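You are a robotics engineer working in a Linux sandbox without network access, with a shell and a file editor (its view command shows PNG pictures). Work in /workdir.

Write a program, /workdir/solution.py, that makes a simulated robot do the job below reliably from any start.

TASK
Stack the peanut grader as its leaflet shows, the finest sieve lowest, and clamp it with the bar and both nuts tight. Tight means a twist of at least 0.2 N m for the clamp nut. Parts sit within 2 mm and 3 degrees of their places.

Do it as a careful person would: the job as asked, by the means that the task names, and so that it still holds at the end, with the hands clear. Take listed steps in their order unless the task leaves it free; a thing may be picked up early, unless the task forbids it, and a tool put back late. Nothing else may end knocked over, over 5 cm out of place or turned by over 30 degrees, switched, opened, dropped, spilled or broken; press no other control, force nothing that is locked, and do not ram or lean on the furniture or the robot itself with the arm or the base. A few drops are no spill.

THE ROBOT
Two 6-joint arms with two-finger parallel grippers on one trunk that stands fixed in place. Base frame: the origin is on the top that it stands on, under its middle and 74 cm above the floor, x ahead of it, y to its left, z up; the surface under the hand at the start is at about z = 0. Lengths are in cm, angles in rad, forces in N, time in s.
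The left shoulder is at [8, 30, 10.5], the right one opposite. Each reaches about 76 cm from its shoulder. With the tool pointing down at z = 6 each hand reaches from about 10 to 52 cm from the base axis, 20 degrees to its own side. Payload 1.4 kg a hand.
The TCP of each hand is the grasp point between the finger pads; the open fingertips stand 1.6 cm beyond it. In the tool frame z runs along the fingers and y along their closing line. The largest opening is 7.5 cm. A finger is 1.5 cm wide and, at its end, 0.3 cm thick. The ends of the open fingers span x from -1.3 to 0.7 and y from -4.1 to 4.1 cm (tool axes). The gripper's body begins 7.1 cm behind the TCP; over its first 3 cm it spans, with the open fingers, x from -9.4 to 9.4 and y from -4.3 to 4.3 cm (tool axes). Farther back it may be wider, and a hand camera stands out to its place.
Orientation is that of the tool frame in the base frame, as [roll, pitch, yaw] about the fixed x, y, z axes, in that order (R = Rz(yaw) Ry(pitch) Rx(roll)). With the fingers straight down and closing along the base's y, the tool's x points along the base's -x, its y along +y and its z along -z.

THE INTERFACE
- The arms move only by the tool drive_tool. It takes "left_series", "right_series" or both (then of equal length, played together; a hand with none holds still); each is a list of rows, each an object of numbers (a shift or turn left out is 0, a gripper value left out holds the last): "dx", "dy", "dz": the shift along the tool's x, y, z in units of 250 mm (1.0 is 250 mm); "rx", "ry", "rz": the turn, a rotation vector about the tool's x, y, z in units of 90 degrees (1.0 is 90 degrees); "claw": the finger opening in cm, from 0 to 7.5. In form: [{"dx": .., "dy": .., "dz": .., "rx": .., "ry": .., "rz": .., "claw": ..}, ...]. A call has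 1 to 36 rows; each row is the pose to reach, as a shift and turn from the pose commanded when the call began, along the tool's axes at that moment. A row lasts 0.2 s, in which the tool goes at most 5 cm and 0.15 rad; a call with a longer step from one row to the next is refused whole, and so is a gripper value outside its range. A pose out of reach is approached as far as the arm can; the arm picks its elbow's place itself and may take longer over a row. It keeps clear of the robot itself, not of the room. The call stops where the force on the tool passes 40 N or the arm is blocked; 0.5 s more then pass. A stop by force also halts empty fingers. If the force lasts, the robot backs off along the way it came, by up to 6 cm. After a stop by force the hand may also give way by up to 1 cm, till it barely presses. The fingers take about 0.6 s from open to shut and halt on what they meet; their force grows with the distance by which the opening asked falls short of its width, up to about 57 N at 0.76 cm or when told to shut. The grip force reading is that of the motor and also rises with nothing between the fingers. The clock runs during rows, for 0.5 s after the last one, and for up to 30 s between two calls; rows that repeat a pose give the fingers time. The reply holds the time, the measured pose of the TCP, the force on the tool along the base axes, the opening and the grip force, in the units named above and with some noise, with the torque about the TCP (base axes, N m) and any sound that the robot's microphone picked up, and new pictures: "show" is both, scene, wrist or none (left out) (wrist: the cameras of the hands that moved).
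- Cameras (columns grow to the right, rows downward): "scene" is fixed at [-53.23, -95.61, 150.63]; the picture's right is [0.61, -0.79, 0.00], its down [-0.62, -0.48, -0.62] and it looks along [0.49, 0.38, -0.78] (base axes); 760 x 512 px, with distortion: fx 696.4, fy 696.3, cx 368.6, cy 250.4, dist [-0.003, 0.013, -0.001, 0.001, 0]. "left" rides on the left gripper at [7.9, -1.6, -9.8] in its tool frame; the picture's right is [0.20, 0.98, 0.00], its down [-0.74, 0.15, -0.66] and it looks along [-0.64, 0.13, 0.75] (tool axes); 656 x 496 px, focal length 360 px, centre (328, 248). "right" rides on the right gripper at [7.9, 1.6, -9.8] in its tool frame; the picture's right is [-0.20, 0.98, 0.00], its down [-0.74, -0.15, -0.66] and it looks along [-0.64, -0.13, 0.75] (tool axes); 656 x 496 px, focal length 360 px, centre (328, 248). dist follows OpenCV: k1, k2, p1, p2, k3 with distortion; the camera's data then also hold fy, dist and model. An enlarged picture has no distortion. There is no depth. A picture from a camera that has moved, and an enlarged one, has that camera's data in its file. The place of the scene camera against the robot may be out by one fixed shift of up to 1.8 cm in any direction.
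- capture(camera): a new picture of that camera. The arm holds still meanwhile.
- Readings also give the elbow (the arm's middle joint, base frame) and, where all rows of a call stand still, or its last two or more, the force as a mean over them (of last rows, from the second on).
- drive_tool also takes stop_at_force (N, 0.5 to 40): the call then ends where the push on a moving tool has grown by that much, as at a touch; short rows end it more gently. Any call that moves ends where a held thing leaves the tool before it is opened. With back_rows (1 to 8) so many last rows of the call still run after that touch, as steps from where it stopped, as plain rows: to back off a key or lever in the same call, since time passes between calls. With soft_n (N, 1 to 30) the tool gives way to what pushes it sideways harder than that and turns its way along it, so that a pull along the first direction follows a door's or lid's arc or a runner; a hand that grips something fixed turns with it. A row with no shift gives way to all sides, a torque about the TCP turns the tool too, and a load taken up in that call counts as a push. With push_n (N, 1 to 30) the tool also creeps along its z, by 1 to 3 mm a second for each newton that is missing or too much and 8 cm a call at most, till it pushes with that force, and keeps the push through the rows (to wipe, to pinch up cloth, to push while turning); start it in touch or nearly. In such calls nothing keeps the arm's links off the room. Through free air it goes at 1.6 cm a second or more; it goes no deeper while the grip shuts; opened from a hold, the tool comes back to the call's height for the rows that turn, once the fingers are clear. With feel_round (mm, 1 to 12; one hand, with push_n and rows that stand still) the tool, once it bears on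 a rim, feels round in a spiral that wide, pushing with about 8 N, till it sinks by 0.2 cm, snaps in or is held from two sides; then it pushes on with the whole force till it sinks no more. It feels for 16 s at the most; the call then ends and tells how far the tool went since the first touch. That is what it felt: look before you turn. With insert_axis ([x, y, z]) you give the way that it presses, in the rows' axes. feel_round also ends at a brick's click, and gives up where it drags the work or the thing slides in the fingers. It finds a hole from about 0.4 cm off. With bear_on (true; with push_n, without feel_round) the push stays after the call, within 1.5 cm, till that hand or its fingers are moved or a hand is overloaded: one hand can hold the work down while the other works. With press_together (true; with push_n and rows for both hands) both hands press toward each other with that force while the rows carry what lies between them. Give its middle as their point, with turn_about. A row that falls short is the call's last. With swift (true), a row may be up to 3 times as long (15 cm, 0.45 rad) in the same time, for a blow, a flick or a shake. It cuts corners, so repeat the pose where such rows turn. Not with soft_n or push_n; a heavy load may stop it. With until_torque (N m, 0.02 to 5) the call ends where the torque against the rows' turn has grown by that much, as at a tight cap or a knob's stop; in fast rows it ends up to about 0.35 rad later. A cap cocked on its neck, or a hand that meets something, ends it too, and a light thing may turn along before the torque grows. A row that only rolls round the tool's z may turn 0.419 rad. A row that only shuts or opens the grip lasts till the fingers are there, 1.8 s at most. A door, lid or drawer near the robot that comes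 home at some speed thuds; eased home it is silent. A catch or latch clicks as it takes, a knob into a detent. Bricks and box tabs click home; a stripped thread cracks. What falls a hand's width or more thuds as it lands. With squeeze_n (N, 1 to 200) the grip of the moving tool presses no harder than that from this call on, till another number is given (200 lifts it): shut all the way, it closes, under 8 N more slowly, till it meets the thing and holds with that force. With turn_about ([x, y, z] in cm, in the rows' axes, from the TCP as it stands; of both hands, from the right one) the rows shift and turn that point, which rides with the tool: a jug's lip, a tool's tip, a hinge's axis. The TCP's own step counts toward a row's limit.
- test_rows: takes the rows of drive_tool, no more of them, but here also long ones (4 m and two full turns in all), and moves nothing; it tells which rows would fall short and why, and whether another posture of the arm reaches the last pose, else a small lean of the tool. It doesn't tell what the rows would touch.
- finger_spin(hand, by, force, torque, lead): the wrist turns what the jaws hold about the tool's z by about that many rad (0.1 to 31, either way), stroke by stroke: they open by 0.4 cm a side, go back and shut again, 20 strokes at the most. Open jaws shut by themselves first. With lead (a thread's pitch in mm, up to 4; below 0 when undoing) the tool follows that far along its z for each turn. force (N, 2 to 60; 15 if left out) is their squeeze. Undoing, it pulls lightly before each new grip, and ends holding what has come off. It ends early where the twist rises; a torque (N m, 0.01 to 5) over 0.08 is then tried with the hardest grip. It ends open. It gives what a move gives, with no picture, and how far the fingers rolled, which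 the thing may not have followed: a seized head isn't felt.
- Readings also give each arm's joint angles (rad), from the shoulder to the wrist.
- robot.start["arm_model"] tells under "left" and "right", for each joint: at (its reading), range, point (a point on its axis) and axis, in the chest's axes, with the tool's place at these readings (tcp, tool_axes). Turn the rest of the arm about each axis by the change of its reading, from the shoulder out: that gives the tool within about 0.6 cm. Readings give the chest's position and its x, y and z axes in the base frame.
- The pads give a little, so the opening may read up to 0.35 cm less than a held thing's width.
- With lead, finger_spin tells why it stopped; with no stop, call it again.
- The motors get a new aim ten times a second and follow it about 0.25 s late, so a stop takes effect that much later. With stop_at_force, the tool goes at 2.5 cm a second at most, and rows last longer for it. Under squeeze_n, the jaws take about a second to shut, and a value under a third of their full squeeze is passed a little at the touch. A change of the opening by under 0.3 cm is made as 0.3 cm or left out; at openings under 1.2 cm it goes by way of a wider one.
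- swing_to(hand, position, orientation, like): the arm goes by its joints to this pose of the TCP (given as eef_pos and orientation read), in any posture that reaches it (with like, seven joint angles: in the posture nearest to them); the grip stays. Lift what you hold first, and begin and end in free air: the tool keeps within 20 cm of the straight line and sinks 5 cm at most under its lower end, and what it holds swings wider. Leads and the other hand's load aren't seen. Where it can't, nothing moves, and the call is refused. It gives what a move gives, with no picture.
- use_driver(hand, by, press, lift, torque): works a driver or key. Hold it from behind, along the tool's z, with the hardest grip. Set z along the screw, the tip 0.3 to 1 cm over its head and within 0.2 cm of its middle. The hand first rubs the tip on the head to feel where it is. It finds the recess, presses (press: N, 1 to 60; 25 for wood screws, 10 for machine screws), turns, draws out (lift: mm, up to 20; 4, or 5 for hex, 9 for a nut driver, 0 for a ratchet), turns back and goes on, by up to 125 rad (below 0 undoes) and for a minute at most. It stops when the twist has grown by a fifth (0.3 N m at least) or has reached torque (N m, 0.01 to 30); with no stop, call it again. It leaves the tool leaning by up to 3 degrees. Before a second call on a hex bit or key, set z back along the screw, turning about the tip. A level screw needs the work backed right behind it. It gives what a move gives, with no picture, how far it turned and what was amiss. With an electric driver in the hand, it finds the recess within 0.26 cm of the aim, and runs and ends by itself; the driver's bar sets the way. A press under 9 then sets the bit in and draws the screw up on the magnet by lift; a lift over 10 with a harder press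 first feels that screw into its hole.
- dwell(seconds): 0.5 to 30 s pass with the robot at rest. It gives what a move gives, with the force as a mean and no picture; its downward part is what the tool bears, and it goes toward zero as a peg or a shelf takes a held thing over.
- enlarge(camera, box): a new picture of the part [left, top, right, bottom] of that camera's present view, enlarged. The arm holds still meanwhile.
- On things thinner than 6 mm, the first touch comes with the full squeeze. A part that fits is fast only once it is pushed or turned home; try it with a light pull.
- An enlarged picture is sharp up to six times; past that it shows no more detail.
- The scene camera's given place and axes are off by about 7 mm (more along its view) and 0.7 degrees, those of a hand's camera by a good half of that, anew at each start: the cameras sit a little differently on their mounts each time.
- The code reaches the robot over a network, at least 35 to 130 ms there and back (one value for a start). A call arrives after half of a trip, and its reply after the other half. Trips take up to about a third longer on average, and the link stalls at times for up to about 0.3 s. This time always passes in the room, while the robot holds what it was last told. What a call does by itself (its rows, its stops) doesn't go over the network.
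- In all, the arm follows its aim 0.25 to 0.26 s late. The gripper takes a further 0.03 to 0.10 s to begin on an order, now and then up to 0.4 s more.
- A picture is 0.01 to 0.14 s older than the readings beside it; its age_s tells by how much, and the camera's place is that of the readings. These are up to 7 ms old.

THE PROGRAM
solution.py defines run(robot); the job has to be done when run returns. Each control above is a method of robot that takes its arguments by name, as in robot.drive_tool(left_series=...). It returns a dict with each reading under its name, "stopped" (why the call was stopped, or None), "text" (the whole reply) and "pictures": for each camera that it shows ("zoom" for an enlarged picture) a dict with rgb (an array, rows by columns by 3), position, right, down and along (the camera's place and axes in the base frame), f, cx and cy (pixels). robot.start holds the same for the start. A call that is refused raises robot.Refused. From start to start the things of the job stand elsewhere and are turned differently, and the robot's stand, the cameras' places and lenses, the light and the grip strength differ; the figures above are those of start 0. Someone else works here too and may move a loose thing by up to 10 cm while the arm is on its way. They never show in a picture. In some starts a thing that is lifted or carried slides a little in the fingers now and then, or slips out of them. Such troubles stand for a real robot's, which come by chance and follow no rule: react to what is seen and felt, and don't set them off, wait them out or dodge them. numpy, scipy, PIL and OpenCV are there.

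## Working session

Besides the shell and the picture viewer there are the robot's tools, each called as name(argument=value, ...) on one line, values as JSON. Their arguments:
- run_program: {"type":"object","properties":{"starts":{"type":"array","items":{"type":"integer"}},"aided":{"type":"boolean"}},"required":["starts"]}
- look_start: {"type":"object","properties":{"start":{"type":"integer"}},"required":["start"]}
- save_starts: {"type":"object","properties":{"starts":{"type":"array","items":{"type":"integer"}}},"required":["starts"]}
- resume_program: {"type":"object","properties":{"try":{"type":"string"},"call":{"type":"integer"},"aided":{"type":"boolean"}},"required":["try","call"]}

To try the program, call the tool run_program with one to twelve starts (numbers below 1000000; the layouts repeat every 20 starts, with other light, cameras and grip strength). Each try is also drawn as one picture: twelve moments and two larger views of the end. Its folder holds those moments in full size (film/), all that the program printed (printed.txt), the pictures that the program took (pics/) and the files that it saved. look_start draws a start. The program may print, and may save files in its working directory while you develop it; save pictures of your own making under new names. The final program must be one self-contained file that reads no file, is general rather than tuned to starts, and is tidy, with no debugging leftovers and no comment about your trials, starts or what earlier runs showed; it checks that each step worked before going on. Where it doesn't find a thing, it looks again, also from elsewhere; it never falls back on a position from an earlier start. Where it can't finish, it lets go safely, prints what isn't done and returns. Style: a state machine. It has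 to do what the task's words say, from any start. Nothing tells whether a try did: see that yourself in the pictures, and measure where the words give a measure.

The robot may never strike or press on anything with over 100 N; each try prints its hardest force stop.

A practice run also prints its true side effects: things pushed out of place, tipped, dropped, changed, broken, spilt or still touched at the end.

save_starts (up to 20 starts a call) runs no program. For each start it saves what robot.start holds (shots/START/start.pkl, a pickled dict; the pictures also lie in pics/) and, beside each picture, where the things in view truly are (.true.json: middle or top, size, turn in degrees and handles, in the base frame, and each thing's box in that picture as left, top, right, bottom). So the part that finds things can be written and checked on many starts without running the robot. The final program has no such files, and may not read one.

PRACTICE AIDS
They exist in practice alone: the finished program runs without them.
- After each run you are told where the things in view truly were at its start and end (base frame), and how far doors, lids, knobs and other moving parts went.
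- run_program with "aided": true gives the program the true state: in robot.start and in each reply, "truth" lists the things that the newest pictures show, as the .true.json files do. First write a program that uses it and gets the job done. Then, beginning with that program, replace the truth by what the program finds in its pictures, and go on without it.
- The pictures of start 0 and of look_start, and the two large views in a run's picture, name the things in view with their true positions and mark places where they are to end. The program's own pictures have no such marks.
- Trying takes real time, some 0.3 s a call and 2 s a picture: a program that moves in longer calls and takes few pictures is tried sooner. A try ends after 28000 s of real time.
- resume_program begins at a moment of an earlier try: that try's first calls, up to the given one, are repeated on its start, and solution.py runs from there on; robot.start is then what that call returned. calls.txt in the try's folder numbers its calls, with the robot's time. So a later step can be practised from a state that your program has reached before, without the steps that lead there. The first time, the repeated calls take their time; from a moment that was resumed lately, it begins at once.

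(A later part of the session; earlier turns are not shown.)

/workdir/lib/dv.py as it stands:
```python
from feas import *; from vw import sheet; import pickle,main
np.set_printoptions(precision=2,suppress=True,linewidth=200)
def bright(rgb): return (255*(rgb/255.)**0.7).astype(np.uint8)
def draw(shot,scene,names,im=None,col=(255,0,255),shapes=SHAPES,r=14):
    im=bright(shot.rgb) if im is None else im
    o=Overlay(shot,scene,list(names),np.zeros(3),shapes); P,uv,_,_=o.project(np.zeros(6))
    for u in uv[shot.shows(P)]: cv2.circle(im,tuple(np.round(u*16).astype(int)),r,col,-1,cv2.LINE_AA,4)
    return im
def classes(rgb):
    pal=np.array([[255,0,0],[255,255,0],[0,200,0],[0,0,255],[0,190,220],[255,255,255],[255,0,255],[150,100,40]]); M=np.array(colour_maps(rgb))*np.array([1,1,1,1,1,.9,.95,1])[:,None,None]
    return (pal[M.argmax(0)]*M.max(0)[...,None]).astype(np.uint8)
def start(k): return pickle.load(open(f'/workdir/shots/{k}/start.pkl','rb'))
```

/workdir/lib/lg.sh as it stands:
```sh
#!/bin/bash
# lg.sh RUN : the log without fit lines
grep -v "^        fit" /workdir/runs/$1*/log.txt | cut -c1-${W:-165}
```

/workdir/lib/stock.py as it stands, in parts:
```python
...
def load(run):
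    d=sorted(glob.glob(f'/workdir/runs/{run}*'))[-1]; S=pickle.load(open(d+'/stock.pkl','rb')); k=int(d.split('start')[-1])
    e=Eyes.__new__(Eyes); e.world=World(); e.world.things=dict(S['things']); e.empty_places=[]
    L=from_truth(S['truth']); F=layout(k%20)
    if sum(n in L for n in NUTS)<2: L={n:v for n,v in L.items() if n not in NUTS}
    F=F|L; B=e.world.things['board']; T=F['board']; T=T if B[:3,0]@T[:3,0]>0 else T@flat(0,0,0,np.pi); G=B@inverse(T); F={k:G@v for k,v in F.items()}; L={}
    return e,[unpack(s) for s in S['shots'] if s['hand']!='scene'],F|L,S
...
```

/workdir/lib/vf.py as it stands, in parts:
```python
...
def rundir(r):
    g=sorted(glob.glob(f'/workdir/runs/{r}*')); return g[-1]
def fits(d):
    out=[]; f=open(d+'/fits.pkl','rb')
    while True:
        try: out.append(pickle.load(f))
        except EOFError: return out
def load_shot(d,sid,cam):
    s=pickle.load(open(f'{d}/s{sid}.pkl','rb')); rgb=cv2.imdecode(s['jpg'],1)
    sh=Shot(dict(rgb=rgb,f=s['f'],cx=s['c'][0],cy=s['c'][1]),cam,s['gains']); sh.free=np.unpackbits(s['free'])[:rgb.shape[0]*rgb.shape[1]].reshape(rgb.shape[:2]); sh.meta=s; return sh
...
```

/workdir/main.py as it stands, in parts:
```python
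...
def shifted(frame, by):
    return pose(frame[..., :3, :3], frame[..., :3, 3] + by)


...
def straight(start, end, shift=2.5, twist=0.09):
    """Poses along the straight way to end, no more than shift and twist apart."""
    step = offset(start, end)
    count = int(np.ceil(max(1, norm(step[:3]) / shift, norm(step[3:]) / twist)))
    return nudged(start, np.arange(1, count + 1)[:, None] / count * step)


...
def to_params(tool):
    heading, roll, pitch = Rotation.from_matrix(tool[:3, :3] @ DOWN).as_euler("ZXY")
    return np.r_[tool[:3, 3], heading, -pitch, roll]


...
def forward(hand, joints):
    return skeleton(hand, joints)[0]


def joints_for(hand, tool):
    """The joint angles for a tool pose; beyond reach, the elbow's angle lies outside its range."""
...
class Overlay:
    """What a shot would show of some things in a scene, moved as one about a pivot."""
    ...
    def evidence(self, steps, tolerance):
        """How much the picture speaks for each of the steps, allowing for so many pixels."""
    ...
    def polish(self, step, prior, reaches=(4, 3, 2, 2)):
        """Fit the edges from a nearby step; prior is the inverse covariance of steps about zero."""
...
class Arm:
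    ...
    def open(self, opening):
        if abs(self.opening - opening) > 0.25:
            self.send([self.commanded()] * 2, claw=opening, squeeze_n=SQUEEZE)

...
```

View /workdir/view/a.png

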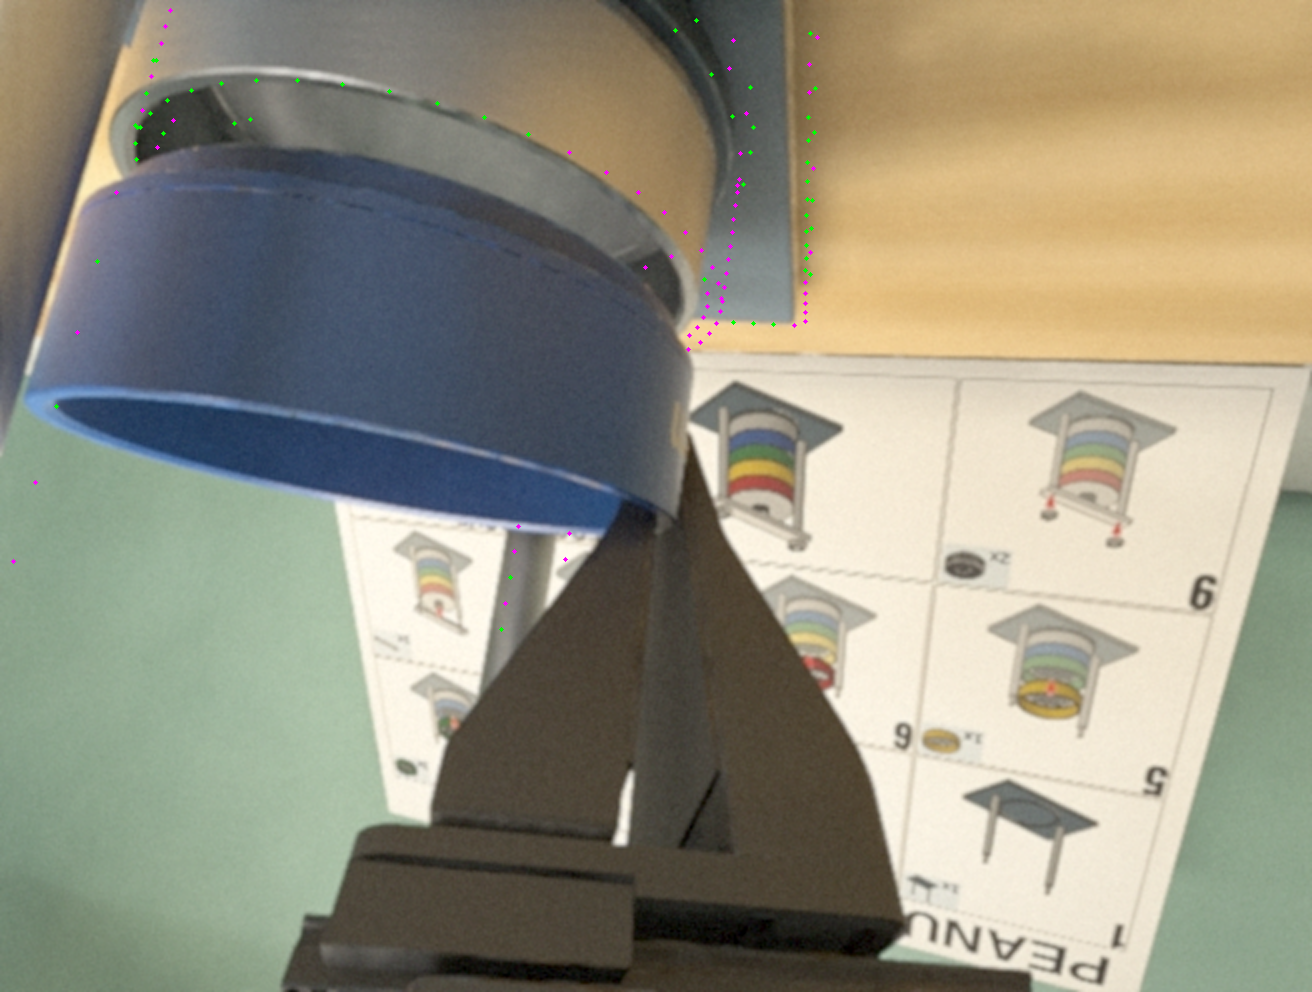

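```bash
cd /workdir; cat > lib/brute.py <<'E'
import sys; sys.path.insert(0,'/workdir/lib')
from vf import *
def brute(sh,scene,names,cov,frame=None,n=150,k=1.5):
    frame=scene[names[0]] if frame is None else frame
    o=Overlay(sh,scene,names,frame[:3,3]); prior=np.linalg.inv(cov*k*k); rng=np.random.default_rng(0)
    st=k*rng.normal(size=(n,6))@np.linalg.cholesky(cov).T
    fs=[o.polish(s,prior,(12,8,6,4,3,2,2)) for s in st]
    return o,sorted(fs,key=lambda f:-f.matched)
if __name__=='__main__':
    d=rundir(sys.argv[1]); F=fits(d)
    for i in map(int,sys.argv[2:]):
        sid,cam,scene,names,cov,frame,shapes,fit=F[i]; sh=load_shot(d,sid,cam); o,fs=brute(sh,scene,names,cov,frame)
        print(i,'online',f'{fit.evidence:.2f} {fit.matched:.2f}',fit.step[:3],fit.step[3:]/DEG, 'sd',np.sqrt(np.diag(cov))[:3],np.sqrt(np.diag(cov))[3:]/DEG)
        for f in fs[:40:8]:
            W=o.weights.copy(); parts=[]
            for sel in (o.layers<8,o.layers>=8):
                o.weights=W*sel; parts.append(o.evidence(np.array([f.step,fit.step]),2))
            o.weights=W
            print('   ',f'{f.evidence:.2f} {f.matched:.2f}',f.step[:3],f.step[3:]/DEG,'edge',parts[0],'col',parts[1])
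E
python lib/brute.py 032_start13 521 538 541 544
```

```text
521 online 0.44 0.32 [0.4  0.19 0.06] [-0.19  0.21  0.42] sd [0.27 0.26 0.28] [0.49 0.51 0.65]
    0.39 0.78 [-0.   -0.31  0.15] [-0.35 -0.17  0.62] edge [0.3  0.06] col [0.09 0.36]
    0.34 0.75 [-0.22 -0.3   0.32] [-0.71  0.11  0.76] edge [0.27 0.06] col [0.07 0.36]
    0.40 0.71 [-0.05 -0.27  0.22] [-0.55  0.19 -0.  ] edge [0.31 0.06] col [0.1  0.36]
    0.40 0.69 [-0.04 -0.28  0.2 ] [-0.51  0.1   0.01] edge [0.31 0.06] col [0.1  0.36]
    0.40 0.69 [-0.04 -0.28  0.2 ] [-0.51  0.1   0.01] edge [0.31 0.06] col [0.1  0.36]
538 online 0.33 0.60 [-0.13 -0.32  0.2 ] [-0.43 -0.02  0.1 ] sd [0.32 0.3  0.27] [0.49 0.51 1.53]
    0.35 0.77 [ 0.04 -0.58  0.09] [-0.25 -0.42  1.84] edge [0.28 0.2 ] col [0.07 0.14]
    0.37 0.74 [ 0.02 -0.55  0.14] [-0.22 -0.02  1.5 ] edge [0.28 0.2 ] col [0.09 0.14]
    0.37 0.72 [ 0.02 -0.55  0.13] [-0.18 -0.02  1.53] edge [0.28 0.2 ] col [0.08 0.14]
    0.38 0.67 [-0.48 -0.48  0.44] [-1.03 -0.03  1.55] edge [0.22 0.2 ] col [0.16 0.14]
    0.34 0.55 [ 0.26 -0.61  0.04] [0.15 0.07 1.63] edge [0.24 0.2 ] col [0.11 0.14]
541 online 0.42 0.62 [-0.1  -0.29  0.29] [-0.3   0.26 -0.15] sd [0.28 0.27 0.27] [0.48 0.5  0.74]
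    0.37 0.73 [-0.17 -0.47  0.37] [-0.75  0.15  1.02] edge [0.27 0.24] col [0.09 0.17]
    0.38 0.68 [ 0.   -0.46  0.25] [-0.65  0.1   0.39] edge [0.28 0.24] col [0.1  0.17]
    0.38 0.68 [ 0.   -0.46  0.25] [-0.65  0.1   0.39] edge [0.28 0.24] col [0.1  0.17]
    0.31 0.62 [-0.   -0.55 -0.3 ] [-0.73  0.58  0.45] edge [0.19 0.24] col [0.12 0.17]
    0.37 0.58 [-0.14 -0.25  0.33] [-0.53  0.42 -0.8 ] edge [0.21 0.24] col [0.16 0.17]
544 online 0.43 0.43 [0.1  0.08 0.06] [0.04 0.29 0.13] sd [0.26 0.26 0.27] [0.48 0.5  0.67]
    0.38 0.78 [-0.15 -0.33  0.15] [-0.49  0.26  0.94] edge [0.29 0.09] col [0.09 0.35]
    0.38 0.76 [ 0.01 -0.34  0.03] [-0.24  0.12  0.89] edge [0.3  0.09] col [0.08 0.35]
    0.38 0.76 [ 0.01 -0.34  0.03] [-0.24  0.12  0.89] edge [0.3  0.09] col [0.08 0.35]
    0.38 0.76 [ 0.01 -0.34  0.03] [-0.24  0.12  0.89] edge [0.3  0.09] col [0.08 0.35]
    0.38 0.73 [ 0.01 -0.32  0.03] [-0.24  0.23  0.61] edge [0.3  0.09] col [0.08 0.35]
```

```bash
cd /workdir; W=170 lib/lg.sh 032_start4 | grep -v "settle\|piece" | sed -n '/^reach first nut/,$p' | head -90
```

```text
reach first nut [394] t=714 cpu=50 real=884
    plan first nut left lean 40 side 0.0 pick 50 place [-20.  40.] final True goal [37.48 -7.02 20.4 ] slant 0
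grasp first nut [397] t=720 cpu=51 real=888
    shut [401] 2.64
carry first nut [403] t=730 cpu=51 real=900
    stroke left lean 40 -20..-80 merit 6.9
    sight [405] [ 0.09  0.44 -2.96] [0.04 0.07 0.58] load [0.57 0.01 1.69] F [-5.8, 7.5, -8.2] TRUE [ 7.4  -0.3  22.15] tilt 0
align first nut [405] t=736 cpu=51 real=908
    sight [406] [ 0.07  0.44 -2.96] [0.12 0.1  0.51] load [0.58 0.01 1.68] F [-5.2, 7.2, -7.3] TRUE [ 7.4  -0.3  22.15] tilt 0
    sight [413] [-0.   -0.25 -1.09] [-0.99  0.22  0.22] load [0.52 0.02 1.64] F [1.2, -1.8, -0.2] TRUE [ 6.7  -0.2  20.25] tilt 0
    sight [420] [ 0.04  0.13 -1.86] [ 0.48  0.4  -0.06] load [0.51 0.01 1.63] F [3.1, -6.1, 4.8] TRUE [ 7.1  -0.3  21.05] tilt 0
    sight [426] [ 0.04  0.07 -1.46] [-0.03  0.24  0.24] load [0.51 0.02 1.62] F [1.1, -2.4, 0.6] TRUE [ 7.   -0.3  20.65] tilt 0
start_nut first nut [426] t=763 cpu=52 real=946
    sight [429] [-0.23  0.1  -0.72] [ 0.26  0.16 11.83] load [0.52 0.02 1.6 ] F [4.6, -8.4, 6.9] TRUE [ 7.    0.   19.95] tilt 0
    relax [430] twist 0.16 F [-8.4, 6.7, -8.2] grip 27.2
release first nut [431] t=772 cpu=52 real=972
    placed [434] first nut [ 7.1   0.06 20.01] tilt 0.9 TRUE [ 7.    0.   19.85] tilt 0
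choose first nut [434] t=777 cpu=53 real=977
take_nut first nut [434] t=777 cpu=53 real=977
    stroke right lean 40 85..-15 merit 7.7
    placed [438] first nut [ 6.94  0.04 19.91] tilt 1.0 TRUE [ 7.    0.   19.85] tilt 0
    placed [440] first nut [ 6.95  0.07 19.95] tilt 0.6 TRUE [ 7.    0.   19.85] tilt 0
    placed [442] first nut [ 7.02  0.12 19.92] tilt 0.8 TRUE [ 7.    0.   19.85] tilt 0
    idle [0.08] drift [-0.   -0.04 -0.05]
turn_nut first nut [443] t=806 cpu=54 real=994
    shut [445] 2.64
    relax [446] twist 0.16 F [-3.6, -6.7, 0.3] grip 28.3
turn_nut first nut [449] t=821 cpu=54 real=1020
    shut [450] 2.67
    relax [451] twist 0.13 F [-1.7, -5.4, 0.6] grip 27.5
turn_nut first nut [454] t=834 cpu=54 real=1046
    placed [455] first nut [ 6.93  0.07 19.87] tilt 0.8 TRUE [ 7.    0.   19.85] tilt 0
choose first nut [456] t=837 cpu=54 real=1048
reach second nut [458] t=844 cpu=54 real=1053
    plan second nut right lean 40 side 0.0 pick 10 place [80. 40.] final True goal [37.34  7.05 20.4 ] slant 0
grasp second nut [461] t=851 cpu=54 real=1057
    shut [467] 2.67
carry second nut [469] t=863 cpu=55 real=1070
    stroke right lean 40 70..20 merit 6.7
    sight [471] [-0.16 -0.28 -2.62] [ 0.31 -0.21 -1.05] load [0.62 0.   1.81] F [-6.5, -6.2, -8.5] TRUE [-6.9   0.   21.95] tilt 0
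align second nut [471] t=870 cpu=55 real=1078
    sight [472] [-0.14 -0.24 -2.67] [ 0.52 -0.27 -1.  ] load [0.62 0.01 1.81] F [-6.6, -6.4, -7.4] TRUE [-6.9   0.   21.95] tilt 0
    sight [479] [ 0.21  0.19 -1.85] [-3.05  1.03  0.31] load [0.59 0.01 1.81] F [-3.3, -4.3, -2.9] TRUE [-6.7  -0.25 20.85] tilt 4
    sight [486] [-0.06  0.13 -1.36] [ 0.09 -0.12  0.05] load [0.59 0.   1.81] F [3.7, 2.2, 1.8] TRUE [-6.8   0.   20.35] tilt 0
    sight [492] [ 0.1   0.08 -1.2 ] [-0.   -0.24 -0.23] load [0.6  0.   1.81] F [1.2, 0.1, 1.3] TRUE [-6.8  -0.2  20.25] tilt 0
    sight [494] [-0.03 -0.07 -1.67] [-0.26  0.14 -0.02] load [0.58 0.01 1.82] F [-4.7, -4.7, -4.4] TRUE [-7.    0.   20.65] tilt 0
start_nut second nut [494] t=898 cpu=56 real=1114
    sight [497] [-0.1  -0.12 -0.81] [ 0.41 -0.14 11.75] load [0.61 0.01 1.83] F [7.2, 6.9, 8.3] TRUE [-7.    0.   19.95] tilt 0
    relax [498] twist 0.16 F [-5.1, -9.9, -8.1] grip 27.6
release second nut [499] t=907 cpu=56 real=1144
  TROUBLE the right hand is held back
recover second nut [501] t=910 cpu=56 real=1149
choose second nut [502] t=911 cpu=56 real=1153
find second nut [504] t=918 cpu=56 real=1161
reach second nut [511] t=943 cpu=61 real=1180
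    plan second nut left lean 45 side 0.0 pick 15 place [15. 50.] final False goal [25.03 14.5   1.63] slant 30
reach second nut [515] t=962 cpu=61 real=1190
    plan second nut left lean 55 side 0.0 pick -75 place [-35.  55.] final True goal [37.39  7.   20.4 ] slant 0
find second nut [518] t=975 cpu=62 real=1198
reach second nut [540] t=1034 cpu=85 real=1255
  TROUBLE the left hand finds no free way
recover second nut [541] t=1061 cpu=87 real=1268
choose second nut [543] t=1066 cpu=87 real=1270
find second nut [544] t=1066 cpu=87 real=1271
reach second nut [552] t=1098 cpu=92 real=1293
  TROUBLE no grip reaches the tumbled second nut
recover second nut [553] t=1109 cpu=92 real=1298
choose second nut [553] t=1109 cpu=92 real=1298
find second nut [554] t=1109 cpu=92 real=1298
reach second nut [561] t=1130 cpu=97 real=1314
  TROUBLE no grip reaches the tumbled second nut
recover second nut [563] t=1146 cpu=97 real=1322
choose second nut [563] t=1146 cpu=97 real=1322
find second nut [565] t=1150 cpu=97 real=1325
reach second nut [572] t=1171 cpu=102 real=1341
  TROUBLE no grip reaches the tumbled second nut
recover second nut [574] t=1186 cpu=103 real=1348
choose second nut [574] t=1186 cpu=103 real=1348
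find second nut [576] t=1190 cpu=103 real=1351
reach second nut [583] t=1210 cpu=107 real=1366
  TROUBLE no grip reaches the second nut
recover second nut [585] t=1225 cpu=108 real=1374
```

```bash
cd /workdir; W=170 lib/lg.sh 032_start6 | grep -v "settle\|piece" | sed -n '/^reach red/,$p' | head -80
```

```text
reach red [223] t=420 cpu=38 real=430
    plan red left lean 35 side -1.0 pick 30 place [-45.  35.] final True goal [44.59 -0.09 13.6 ] slant 0
grasp red [226] t=426 cpu=38 real=433
    shut [231] 0.3
carry red [233] t=435 cpu=39 real=443
    sight [235] [11.26 -1.68 -2.65] [ 0.46  0.44 -0.54] load [1.44 4.87 2.31] F [-3.5, 5.6, -5.6] TRUE [ -0.31 -11.39  15.05] tilt 0
align red [236] t=443 cpu=39 real=452
    sight [237] [ 0.4   0.19 -1.61] [-0.17 -0.98  1.3 ] load [1.45 4.86 2.29] F [-6.9, 5.1, -6.4] TRUE [ 0.12 -0.19 14.15] tilt 0
    sight [244] [ 0.05 -0.1  -1.19] [0.08 0.12 0.28] load [1.48 4.85 2.27] F [2.4, -2.7, 0.9] TRUE [-0.21  0.08 13.55] tilt 0
lower red [244] t=452 cpu=39 real=462
    sight [246] [0.17 0.15 0.16] [-0.08 -0.38  0.23] load [1.45 4.83 2.27] F [4.4, -4.3, 8.0] TRUE [-0.02  0.2  12.35] tilt 0
centre red [246] t=456 cpu=39 real=471
    sight [253] [ 0.08  0.15 -0.2 ] [ 0.11 -0.11  0.02] load [1.43 4.86 2.26] F [0.0, 0.0, -0.2] TRUE [-0.03  0.3  12.75] tilt 0
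    sight [259] [ 0.04  0.14 -0.36] [ 0.04  1.11 -0.01] load [1.44 4.87 2.3 ] F [-1.2, -0.9, 0.0] TRUE [-0.13  0.29 12.75] tilt 0
    sight [265] [ 0.2   0.03 -0.19] [-0.5  -0.64  0.18] load [1.44 4.87 2.21] F [0.0, 0.1, 2.4] TRUE [-0.24  0.38 12.75] tilt 0
    sight [271] [-0.06  0.39 -0.55] [0.2  0.71 0.24] load [1.48 4.84 2.18] F [4.7, -4.4, 3.4] TRUE [ 0.03  0.71 12.95] tilt 0
align red [272] t=487 cpu=40 real=569
    sight [273] [-0.26  0.38 -1.95] [ 1.23  1.67 -0.13] load [1.44 4.86 2.26] F [-7.9, 6.1, -5.5] TRUE [ 0.02  0.81 14.25] tilt 0
    sight [276] [-0.02 -0.02 -1.18] [ 0.31 -0.63  0.32] load [1.47 4.86 2.23] F [-7.6, 4.3, -5.6] TRUE [-0.25  0.48 13.55] tilt 0
lower red [276] t=491 cpu=41 real=573
    sight [278] [ 0.14  0.14 -0.  ] [-0.34  0.05  0.62] load [1.44 4.86 2.25] F [6.4, -5.2, 7.6] TRUE [-0.04  0.4  12.35] tilt 0
centre red [278] t=494 cpu=41 real=581
    sight [285] [ 0.35 -0.04 -0.2 ] [ 0.34 -0.74  0.23] load [1.44 4.85 2.24] F [-2.6, 2.6, -3.8] TRUE [-0.13  0.29 12.45] tilt 0
    sight [291] [ 0.24  0.03 -0.12] [ 0.25 -0.54 -0.25] load [1.46 4.85 2.24] F [-7.8, 5.4, -4.9] TRUE [-0.15  0.49 12.45] tilt 0
    sight [297] [ 0.31 -0.03 -0.16] [ 0.12 -0.37  0.38] load [1.51 4.84 2.24] F [-4.2, 2.6, -1.2] TRUE [-0.05  0.5  12.45] tilt 0
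    sight [303] [ 0.36  0.13 -0.06] [-0.45 -0.14  0.49] load [1.49 4.86 2.32] F [-5.2, 5.8, -1.8] TRUE [-0.06  0.6  12.45] tilt 0
release red [303] t=524 cpu=42 real=661
  TROUBLE the red is not where it was put
recover red [306] t=527 cpu=42 real=670
choose red [307] t=530 cpu=42 real=671
find red [309] t=536 cpu=43 real=675
reach red [316] t=561 cpu=48 real=693
    plan red right lean 35 side 1.0 pick 40 place [35. 35.] final True goal [44.94 -0.16 13.6 ] slant 0
grasp red [320] t=580 cpu=48 real=703
    shut [325] 0.32
carry red [327] t=590 cpu=48 real=713
    sight [329] [11.37 -0.79 -1.99] [ 0.64 -1.02 -1.56] load [ 1.25 -4.85  2.38] F [5.0, 6.5, 2.8] TRUE [  0.51 -11.51  14.35] tilt 0
align red [330] t=595 cpu=49 real=719
    sight [331] [ 0.23 -0.31 -1.76] [-0.18  0.22 -0.55] load [ 1.25 -4.84  2.38] F [-7.1, -6.2, -6.3] TRUE [-0.27 -0.33 14.15] tilt 0
    sight [338] [ 0.01  0.02 -0.98] [ 0.42 -0.74  0.14] load [ 1.24 -4.84  2.38] F [-0.3, 0.3, -1.9] TRUE [ 0.11 -0.09 13.35] tilt 0
lower red [338] t=604 cpu=49 real=728
    sight [340] [ 0.05  0.08 -0.06] [-0.69  0.56 -0.04] load [ 1.22 -4.85  2.36] F [5.9, 6.6, 4.6] TRUE [ 0.11 -0.09 12.45] tilt 0
centre red [340] t=607 cpu=49 real=735
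    sight [345] [ 0.    0.07 -0.22] [-0.34  0.19 -0.18] load [ 1.23 -4.85  2.38] F [-3.2, -2.9, -2.7] TRUE [ 0.    0.   12.65] tilt 0
release red [345] t=613 cpu=49 real=750
    placed [348] red [ 0.11 -0.04 12.37] tilt 0.6 TRUE [ 0.    0.   12.35] tilt 0
choose red [348] t=617 cpu=50 real=754
reach lid [350] t=624 cpu=50 real=759
    plan lid right lean 35 side 0.0 pick -50 place [-0. 35.] final True goal [44.52 -0.4  16.35] slant 0
grasp lid [353] t=629 cpu=50 real=762
    shut [358] 2.69
carry lid [360] t=638 cpu=51 real=773
    sight [362] [11.35 -1.15 -2.19] [ 0.28 -0.39  0.21] load [ 1.09 -0.    2.67] F [-3.5, -7.9, -8.4] TRUE [  0.2  -11.44  17.35] tilt 0
align lid [363] t=647 cpu=51 real=782
    sight [364] [ 0.07 -0.11 -1.6 ] [ 0.09 -0.01 -1.49] load [1.09 0.   2.67] F [-6.7, -5.8, -6.7] TRUE [-0.09 -0.11 16.85] tilt 0
    sight [371] [ 0.02  0.07 -0.97] [ 0.22 -0.21 -0.3 ] load [ 1.09 -0.    2.67] F [-5.4, -3.9, -6.5] TRUE [ 0.    0.   16.15] tilt 0
lower lid [371] t=656 cpu=51 real=792
    sight [373] [-0.    0.06  0.1 ] [-0.09  0.45 -0.23] load [ 1.08 -0.    2.68] F [6.8, 8.1, 7.9] TRUE [-0.1  -0.01 15.15] tilt 0
    relax [373] twist 0.12 F [6.8, 8.1, 7.9] grip 52.0
release lid [374] t=660 cpu=52 real=804
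  TROUBLE the right hand is held back
recover lid [376] t=663 cpu=52 real=809
choose lid [377] t=664 cpu=52 real=814
find lid [379] t=671 cpu=52 real=824
reach lid [385] t=689 cpu=56 real=838
  TROUBLE the lid has fallen over
recover lid [387] t=702 cpu=56 real=845
choose lid [387] t=702 cpu=56 real=845
find lid [388] t=702 cpu=56 real=846
reach lid [395] t=723 cpu=60 real=861
  TROUBLE the lid has fallen over
recover lid [396] t=732 cpu=60 real=865
choose lid [396] t=732 cpu=60 real=866
find lid [397] t=732 cpu=60 real=866
reach lid [405] t=762 cpu=64 real=885
  TROUBLE the lid has fallen over
recover lid [406] t=770 cpu=64 real=890
choose lid [406] t=770 cpu=64 real=890
find lid [407] t=770 cpu=64 real=890
reach lid [414] t=795 cpu=68 real=908
```

```bash
cd /workdir; ls runs/032_start6 | grep -v "^s[0-9]" | head -30; sed -n '372,378p' runs/032_start6/calls.txt | cut -c1-600; echo; sed -n '498,503p' runs/032_start4/calls.txt | cut -c1-500; cat > /tmp/a.py <<'E'
import sys; sys.path.insert(0,'/workdir/lib')
from dv import *
M=pickle.load(open(f'/workdir/runs/{sys.argv[1]}/moves.pkl','rb'))
for n,h,q0,c,q1,aim in M:
    if int(sys.argv[2])<=n<=int(sys.argv[3]):
        print(n,h,'from',forward(h,q0)[:3,3],'cmd',forward(h,c[-1])[:3,3],'got',forward(h,q1)[:3,3],'dq',(c[-1]-q1).round(3)*100, len(c))
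E
cp /tmp/a.py lib/mv.py; python lib/mv.py 032_start6 371 378; python lib/mv.py 032_start4 496 503;  python lib/mv.py 032_start18 285 292
```

```text
calls.txt
film
film.png
fits.pkl
log.txt
moves.pkl
pics
printed.txt
snap124.pkl
snap166.pkl
snap221.pkl
snap307.pkl
snap348.pkl
snap377.pkl
snap387.pkl
snap396.pkl
snap406.pkl
snap415.pkl
snap58.pkl
snap92.pkl
solution.py
372 658.4 s drive_tool
373 659.2 s drive_tool
374 660.2 s drive_tool
375 661.4 s drive_tool
376 663.2 s drive_tool
377 664.4 s drive_tool
378 671.0 s drive_tool

498 905.8 s drive_tool
499 906.7 s drive_tool
500 907.9 s drive_tool
501 909.7 s drive_tool
502 911.0 s drive_tool
503 917.9 s drive_tool
371 right from [43.72  0.48 20.73] cmd [44.12  0.93 21.06] got [43.72  0.48 20.73] dq [-0.3 -0.2 -0.2 -2.7 -1.2 -0.4] 1
372 right from [43.72  0.48 20.73] cmd [43.88  0.53 19.98] got [43.74  0.55 19.69] dq [-0.  -3.2  5.1 -4.6  0.8  0.9] 7
373 right from [43.74  0.55 19.69] cmd [43.88  0.53 19.98] got [43.72  0.58 19.69] dq [-0.2 -3.2  4.9 -4.4  0.5  0.8] 1
374 right from [43.72  0.58 19.69] cmd [43.72  0.58 19.69] got [43.7   0.58 19.65] dq [ 0.1  0.2 -0.4  0.2  0.3  0.2] 1
375 right from [43.7   0.58 19.65] cmd [43.72  0.58 19.69] got [43.73  0.54 19.64] dq [ 0.1  0.  -0.2  0.   0.2  0.2] 2
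376 right from [43.73  0.54 19.64] cmd [43.19  0.02 17.78] got [43.81  0.62 19.51] dq [ 0.   4.9 -3.4  6.9  0.1  0.1] 5
377 right from [43.81  0.62 19.51] cmd [43.51  0.33 18.63] got [43.68  0.48 19.56] dq [ 0.1  0.9  1.8  0.5  0.1 -0. ] 3
378 right from [43.68  0.48 19.56] cmd [ 27.96 -51.53  17.35] got [ 27.95 -51.19  18.11] dq [ 0.2  1.5  1.4 -1.7  2.   1. ] 29
496 right from [37.27  6.64 23.11] cmd [37.15  6.58 23.82] got [37.16  6.62 23.15] dq [ 0.8 -4.1  5.1 -4.7  3.   2.5] 6
497 right from [37.16  6.62 23.15] cmd [37.15  6.58 23.82] got [37.16  6.63 23.15] dq [ 0.7 -4.1  5.2 -4.7  2.8  2.1] 1
498 right from [37.16  6.63 23.15] cmd [36.66  6.57 22.38] got [36.78  6.78 23.17] dq [0.5 1.  0.9 1.4 2.2 2. ] 11
499 right from [36.78  6.78 23.17] cmd [36.78  6.78 23.17] got [36.8   6.78 23.2 ] dq [ 0.1 -0.2  0.4 -0.2  0.1  0.1] 1
500 right from [36.8   6.78 23.2 ] cmd [36.78  6.78 23.17] got [36.84  6.82 23.51] dq [ 0.1 -0.1  1.3 -0.2  0.2  0.1] 2
501 right from [36.84  6.82 23.51] cmd [35.9  5.5 21.4] got [36.82  6.39 22.32] dq [ 0.2 -0.7  3.4  4.  -0.7  0.3] 5
502 right from [36.82  6.39 22.32] cmd [36.28  5.83 21.39] got [36.83  6.41 22.27] dq [ 0.1 -1.9  6.3  0.3 -0.4  0. ] 3
503 right from [36.83  6.41 22.27] cmd [ 27.53 -51.94  18.08] got [ 26.97 -51.19  17.69] dq [-1.2  1.5 -2.7 -1.2 -1.7 -1.9] 30
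285 left from [ 31.82 -22.02  15.31] cmd [ 32.13 -22.19  14.6 ] got [ 31.86 -22.03  15.24] dq [-0.7  2.6 -2.5  0.6 -1.4 -0.4] 3
286 left from [ 31.86 -22.03  15.24] cmd [ 32.51 -22.14  14.67] got [ 31.98 -22.15  15.26] dq [-0.4  0.7  0.9 -1.4  1.3 -0.7] 3
287 left from [ 31.98 -22.15  15.26] cmd [ 32.42 -22.31  16.25] got [ 32.06 -22.24  15.2 ] dq [-0.3 -2.9  2.6 -3.1  0.4 -1.1] 3
288 left from [ 32.06 -22.24  15.2 ] cmd [ 32.42 -22.31  16.25] got [ 32.06 -22.24  15.2 ] dq [-0.3 -2.9  2.6 -3.1  0.4 -1.1] 1
289 left from [ 32.06 -22.24  15.2 ] cmd [ 32.42 -22.31  16.25] got [ 32.06 -22.25  15.2 ] dq [-0.3 -3.   2.9 -3.2  0.4 -1.1] 2
290 left from [ 32.06 -22.25  15.2 ] cmd [ 29.36 -17.02  11.43] got [ 31.05 -20.63  14.38] dq [-0.1  2.4  1.1 17.   0.6  0.1] 5
291 left from [ 31.05 -20.63  14.38] cmd [ 30.2  -18.8   12.62] got [ 31.01 -20.58  14.51] dq [-0.1  1.3  1.5  8.   0.3  0. ] 3
292 left from [ 31.01 -20.58  14.51] cmd [37.   32.64 17.56] got [36.71 32.66 18.38] dq [-0.6  1.2  2.  -2.3 -1.6 -1. ] 30
```

View /workdir/runs/032_start6/film.png

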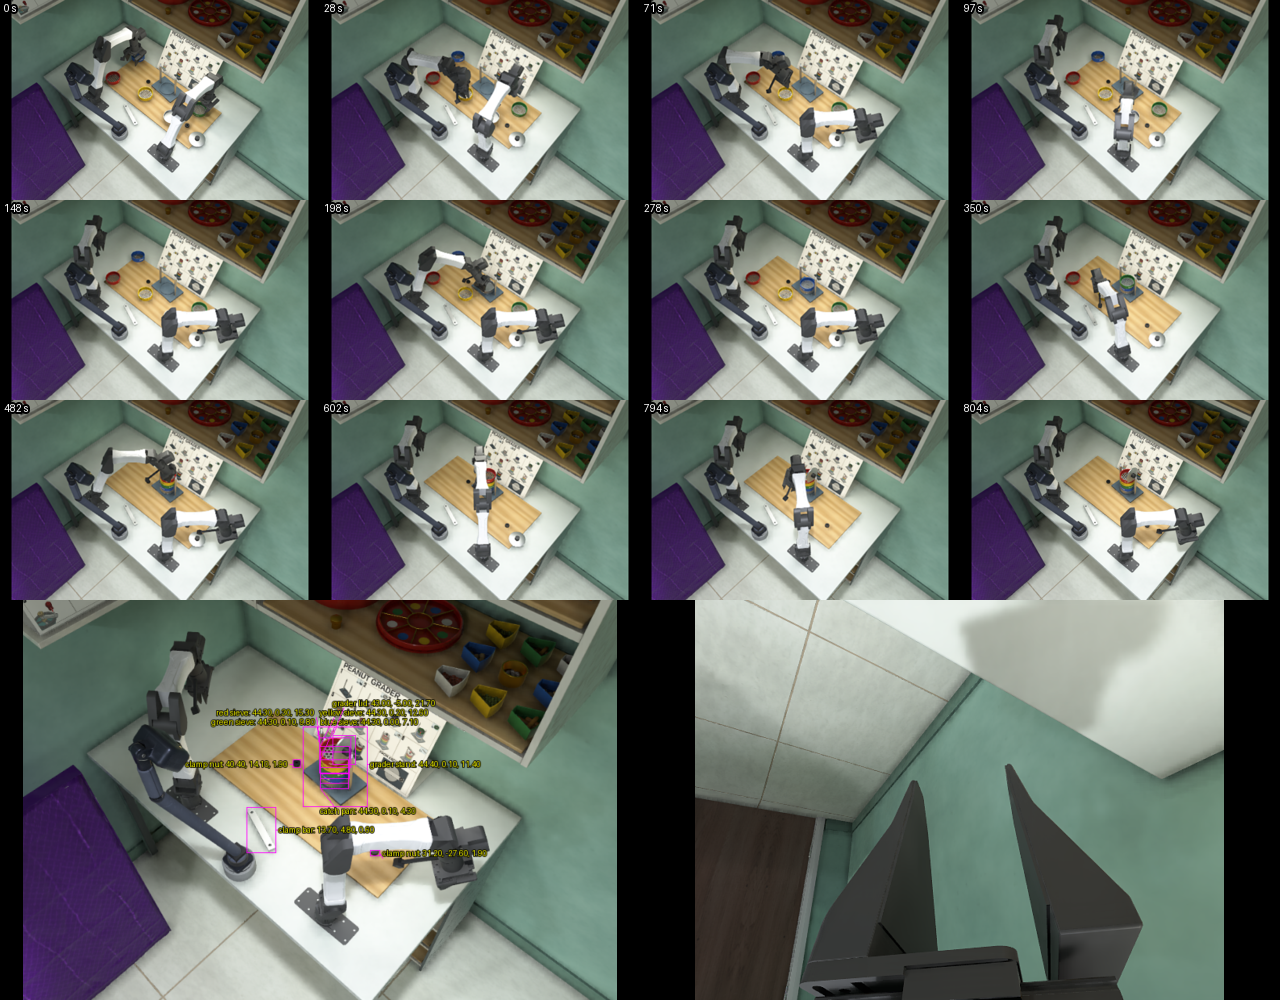

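```bash
cd /workdir; cat src/10_geometry.py | sed -n 1,203p
```

```text
# ---------------------------------------------------------------------------------------------------
# Geometry. All functions take single poses or stacks of them.

DOWN = np.diag([-1.0, 1.0, -1.0])
UP = np.array([0.0, 0.0, 1.0])


def turn(axis, angle):
    """The rotation about the x, y or z axis (0, 1, 2)."""
    i, j = (axis + 1) % 3, (axis + 2) % 3
    rot = np.zeros(np.shape(angle) + (3, 3))
    rot[..., axis, axis] = 1
    rot[..., i, i] = rot[..., j, j] = np.cos(angle)
    rot[..., j, i], rot[..., i, j] = np.sin(angle), -np.sin(angle)
    return rot


def pose(rot, place):
    out = np.zeros(np.broadcast_shapes(np.shape(rot)[:-2], np.shape(place)[:-1]) + (4, 4))
    out[..., :3, :3], out[..., :3, 3], out[..., 3, 3] = rot, place, 1
    return out


def vector(*parts):
    return np.stack(np.broadcast_arrays(*parts), -1).astype(float)


def flat(x, y, z, yaw=0.0):
    return pose(turn(2, yaw), vector(x, y, z))


def inverse(frame):
    return np.linalg.inv(frame)


def apply(frame, points):
    """Points given in a frame, in the axes that the frame itself is given in."""
    moved = np.atleast_2d(points) @ np.swapaxes(frame[..., :3, :3], -1, -2) + frame[..., None, :3, 3]
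    return moved[..., 0, :] if np.ndim(points) == 1 else moved


def shifted(frame, by):
    return pose(frame[..., :3, :3], frame[..., :3, 3] + by)


def nudged(frame, step):
    """The frame shifted by step[:3] and turned about its origin by step[3:], in base axes."""
    rot = Rotation.from_rotvec(np.array(step[..., 3:])).as_matrix()
    return pose(rot @ frame[..., :3, :3], frame[..., :3, 3] + step[..., :3])


def offset(start, end):
    """The step that nudges start onto end."""
    rot = end[..., :3, :3] @ np.swapaxes(start[..., :3, :3], -1, -2)
    return np.concatenate([end[..., :3, 3] - start[..., :3, 3], Rotation.from_matrix(rot).as_rotvec()], -1)


def straight(start, end, shift=2.5, twist=0.09):
    """Poses along the straight way to end, no more than shift and twist apart."""
    step = offset(start, end)
    count = int(np.ceil(max(1, norm(step[:3]) / shift, norm(step[3:]) / twist)))
    return nudged(start, np.arange(1, count + 1)[:, None] / count * step)


def through(start, corners, shift, twist=0.09):
    """Poses along straight ways from corner to corner."""
    return np.concatenate([straight(first, second, shift, twist) for first, second in zip([start, *corners], corners)])


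def norm(vectors):
    return np.linalg.norm(vectors, axis=-1)


def wrap(angle, period=2 * np.pi):
    return (angle + period / 2) % period - period / 2


def bearing(vectors):
    return np.arctan2(vectors[..., 1], vectors[..., 0])


def slant(frame):
    """The angle between a frame's z axis and the vertical."""
    return np.arccos(np.clip(frame[..., 2, 2], -1, 1))


def upright(axis):
    """The least rotation that takes the vertical onto the axis."""
    about = np.cross(UP, axis) + [1e-9, 0, 0]
    angle = np.arctan2(norm(about), axis[..., 2])
    return Rotation.from_rotvec(about * (angle / norm(about))[..., None]).as_matrix()


def leaning(heading, lean, roll=0.0):
    """The tool's orientation with the fingers leaning from straight down toward a heading."""
    return turn(2, heading) @ turn(0, roll) @ turn(1, -np.asarray(lean)) @ DOWN


def from_params(params):
    """The tool pose for x, y, z, heading, lean and roll."""
    return pose(leaning(params[..., 3], params[..., 4], params[..., 5]), params[..., :3])


def to_params(tool):
    heading, roll, pitch = Rotation.from_matrix(tool[:3, :3] @ DOWN).as_euler("ZXY")
    return np.r_[tool[:3, 3], heading, -pitch, roll]


def grid(*axes):
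    """Every combination of the axes' values, as one flat array for each axis."""
    return [values.ravel() for values in np.meshgrid(*axes, indexing="ij")]


# ---------------------------------------------------------------------------------------------------
# The arm and its gripper

SIDE = {"left": 1.0, "right": -1.0}
UPPER_ARM, FOREARM, FOREARM_BEND, WRIST, HAND, HAND_OFFSET = 26.4, 25.224, 0.2402, 7.4, 16.62, 4.41
JOINT_LOW = np.array([-2.583, -1.536, 0.45, -1.536, 0.035, -2.059])
JOINT_HIGH = np.array([3.019, 2.059, 3.054, 1.536, 3.107, 2.059])
FULL_OPENING = 7.5


def arm_base(hand):
    return np.array([6.0, 30 * SIDE[hand], 10.5])


def skeleton(hand, joints):
    """The tool's pose, and the places of shoulder, elbow and the two wrist joints."""
    q1, q2, q3, q4, q5, q6 = np.moveaxis(joints, -1, 0)
    side = SIDE[hand]
    swing = turn(2, -side * q1)
    shoulder = arm_base(hand) + 2 * swing[..., 0]
    elbow = shoulder + UPPER_ARM * (swing @ turn(1, q2))[..., 2]
    pitch = elbow + FOREARM * (swing @ turn(1, q2 + q3 - FOREARM_BEND))[..., 2]
    rot = swing @ turn(1, q2 + q3 + q4 - np.pi)
    wrist = pitch - WRIST * rot[..., 2]
    rot = rot @ turn(0, side * (q5 - np.pi / 2)) @ turn(2, side * q6) @ DOWN
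    tool = pose(rot, wrist + HAND * rot[..., 2] + HAND_OFFSET * rot[..., 0])
    return tool, np.stack([shoulder, elbow, pitch, wrist], -2)


def forward(hand, joints):
    return skeleton(hand, joints)[0]


def joints_for(hand, tool):
    """The joint angles for a tool pose; beyond reach, the elbow's angle lies outside its range."""
    rot, side = tool[..., :3, :3], SIDE[hand]
    wrist = tool[..., :3, 3] - HAND * rot[..., 2] - HAND_OFFSET * rot[..., 0] - arm_base(hand)
    swing = bearing(wrist)
    rest = turn(2, -swing) @ rot @ DOWN
    yaw = np.arcsin(np.clip(-rest[..., 1, 2], -1, 1))
    pitch = np.arctan2(rest[..., 0, 2], rest[..., 2, 2])
    roll = np.arctan2(rest[..., 1, 0], rest[..., 1, 1])
    out, up = norm(wrist[..., :2]) - 2 + WRIST * np.sin(pitch), wrist[..., 2] + WRIST * np.cos(pitch)
    cosine = (out ** 2 + up ** 2 - UPPER_ARM ** 2 - FOREARM ** 2) / (2 * UPPER_ARM * FOREARM)
    bend = np.arccos(np.clip(cosine, -1, 1))
    q2 = np.arctan2(out, up) - np.arctan2(FOREARM * np.sin(bend), UPPER_ARM + FOREARM * np.cos(bend))
    q3 = bend + FOREARM_BEND - np.maximum(cosine - 1, 0)
    return vector(-side * swing, q2, q3, pitch + np.pi - q2 - q3, np.pi / 2 + side * yaw, side * roll)


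def joint_margin(joints):
    return np.minimum(joints - JOINT_LOW, JOINT_HIGH - joints).min(-1)


def chain(start, end, count, radius):
    """Balls (x, y, z, radius) along a line."""
    return np.column_stack([np.linspace(start, end, count), np.full(count, radius)])


def finger_balls(opening):
    levels = ((1.45, -0.3, 0.15, 2), (0.75, -1.0, 0.27, 3), (0.0, -1.7, 0.38, 3), (-1.0, -2.6, 0.56, 4),
              (-2.0, -3.5, 0.75, 4), (-3.5, -5.2, 1.3, 4))
    return np.vstack([chain([0.6 - r, side * (opening / 2 + r), z], [far, side * (opening / 2 + r), z], count, r)
                      for side in (1, -1) for z, far, r, count in levels])


def body_balls(hand, opening):
    half = max(4.3, opening / 2 + 2.7) - 0.7
    balls = [chain([-0.1, y, z], [-8.7, y, z], 7, 0.8) for y in (half, -half) for z in (-5.2, -6.9)]
    balls += [chain([x, -half / 2, -5.5], [x, half / 2, -5.5], 3, 1.1) for x in (-0.4, -3.1, -5.8, -8.4)]
    camera = [9.2, -1.6 * SIDE[hand], -10.8]
    return np.vstack(balls + [chain([-4.4, 0, -9], [-4.4, 0, -15], 4, 3.1), chain([-4.4, 0, -17], [-4.4, 0, -20], 2, 3.8),
                              chain([-1.5, 0, -11.3], camera, 9, 0.9), chain(camera, camera, 1, 1.8)])


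def link_balls(places):
    """Balls round the arm's links, for places as skeleton gives them."""
    shares = np.array([[1, 0, 0, 0], [0.8, 0.2, 0, 0], [0.6, 0.4, 0, 0], [0.4, 0.6, 0, 0], [0.2, 0.8, 0, 0],
                       [0, 1, 0, 0], [0, 0.8, 0.2, 0], [0, 0.6, 0.4, 0], [0, 0.4, 0.6, 0], [0, 0.2, 0.8, 0],
                       [0, 0, 1, 0], [0, 0, 0.5, 0.5]])
    return shares @ places, np.array([6, 4.5, 4.2, 4.2, 5, 6, 6.5, 6.5, 6, 5.5, 5, 4.5])


def arm_balls(hand, joints, opening):
    """Balls that cover an arm and balls that cover its gripper, in the base frame."""
    tool, places = skeleton(hand, joints)
    links, sizes = link_balls(places)
    gripper = np.vstack([finger_balls(opening), body_balls(hand, opening)])
    return (np.vstack([np.column_stack([links, 0.8 * sizes]), chain(arm_base(hand) * [1, 1, 0.3], arm_base(hand), 3, 4.5)]),
            np.column_stack([apply(tool, gripper[:, :3]), gripper[:, 3] + 0.8]))
```

```bash
cd /workdir; cat > /tmp/a.py <<'E'
import sys; sys.path.insert(0,'/workdir/lib')
from dv import *
np.set_printoptions(precision=3)
print(JOINT_LOW,JOINT_HIGH)
for run,N in (('032_start6',376),('032_start4',501),('032_start18',290)):
  M=pickle.load(open(f'/workdir/runs/{run}/moves.pkl','rb'))
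  for n,h,q0,c,q1,aim in M:
    if n==N: print(q0); print(c); print(q1); T=forward(h,q0); print('want',joints_for(h,straight(T,shifted(T,3*UP),1.0))); print(to_params(T))
E
python /tmp/a.py
```

```text
[-2.583 -1.536  0.45  -1.536  0.035 -2.059] [3.019 2.059 3.054 1.536 3.107 2.059]
[0.77  0.609 0.794 1.249 1.997 0.675]
[[0.771 0.655 0.678 1.326 1.998 0.676]
 [0.771 0.703 0.548 1.408 1.997 0.675]
 [0.771 0.82  0.46  1.526 1.997 0.675]
 [0.771 0.82  0.46  1.526 1.997 0.675]
 [0.771 0.82  0.46  1.526 1.997 0.675]]
[0.77  0.771 0.494 1.457 1.996 0.673]
want [[0.77  0.643 0.694 1.316 1.997 0.675]
 [0.77  0.692 0.562 1.399 1.997 0.675]
 [0.77  0.835 0.24  1.578 1.997 0.675]]
[43.73   0.54  19.64  -0.009  0.637  0.009]
[0.955 0.629 0.603 1.345 1.911 0.404]
[[0.956 0.729 0.46  1.483 1.912 0.405]
 [0.955 0.795 0.46  1.526 1.911 0.405]
 [0.955 0.735 0.46  1.526 1.911 0.404]
 [0.955 0.735 0.46  1.526 1.911 0.404]
 [0.955 0.735 0.46  1.526 1.911 0.404]]
[0.953 0.742 0.426 1.486 1.917 0.401]
want [[0.955 0.718 0.392 1.467 1.911 0.404]
 [0.955 0.778 0.197 1.602 1.911 0.404]
 [0.955 0.765 0.14  1.672 1.911 0.404]]
[36.84   6.82  23.51   0.435  0.648 -0.048]
[ 1.089  0.938  0.453  1.054  1.46  -0.172]
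[[ 1.088  1.037  0.46   1.199  1.461 -0.177]
 [ 1.089  0.977  0.46   1.256  1.461 -0.174]
 [ 1.089  0.961  0.46   1.313  1.46  -0.173]
 [ 1.089  0.961  0.46   1.313  1.46  -0.173]
 [ 1.089  0.961  0.46   1.313  1.46  -0.173]]
[ 1.09   0.937  0.449  1.144  1.454 -0.174]
want [[ 1.089  1.029  0.233  1.183  1.46  -0.172]
 [ 1.089  1.017  0.203  1.225  1.46  -0.172]
 [ 1.089  1.005  0.172  1.269  1.46  -0.172]
 [ 1.089  0.993  0.139  1.313  1.46  -0.172]]
[ 32.06  -22.25   15.2    -1.292   0.703   0.026]
```

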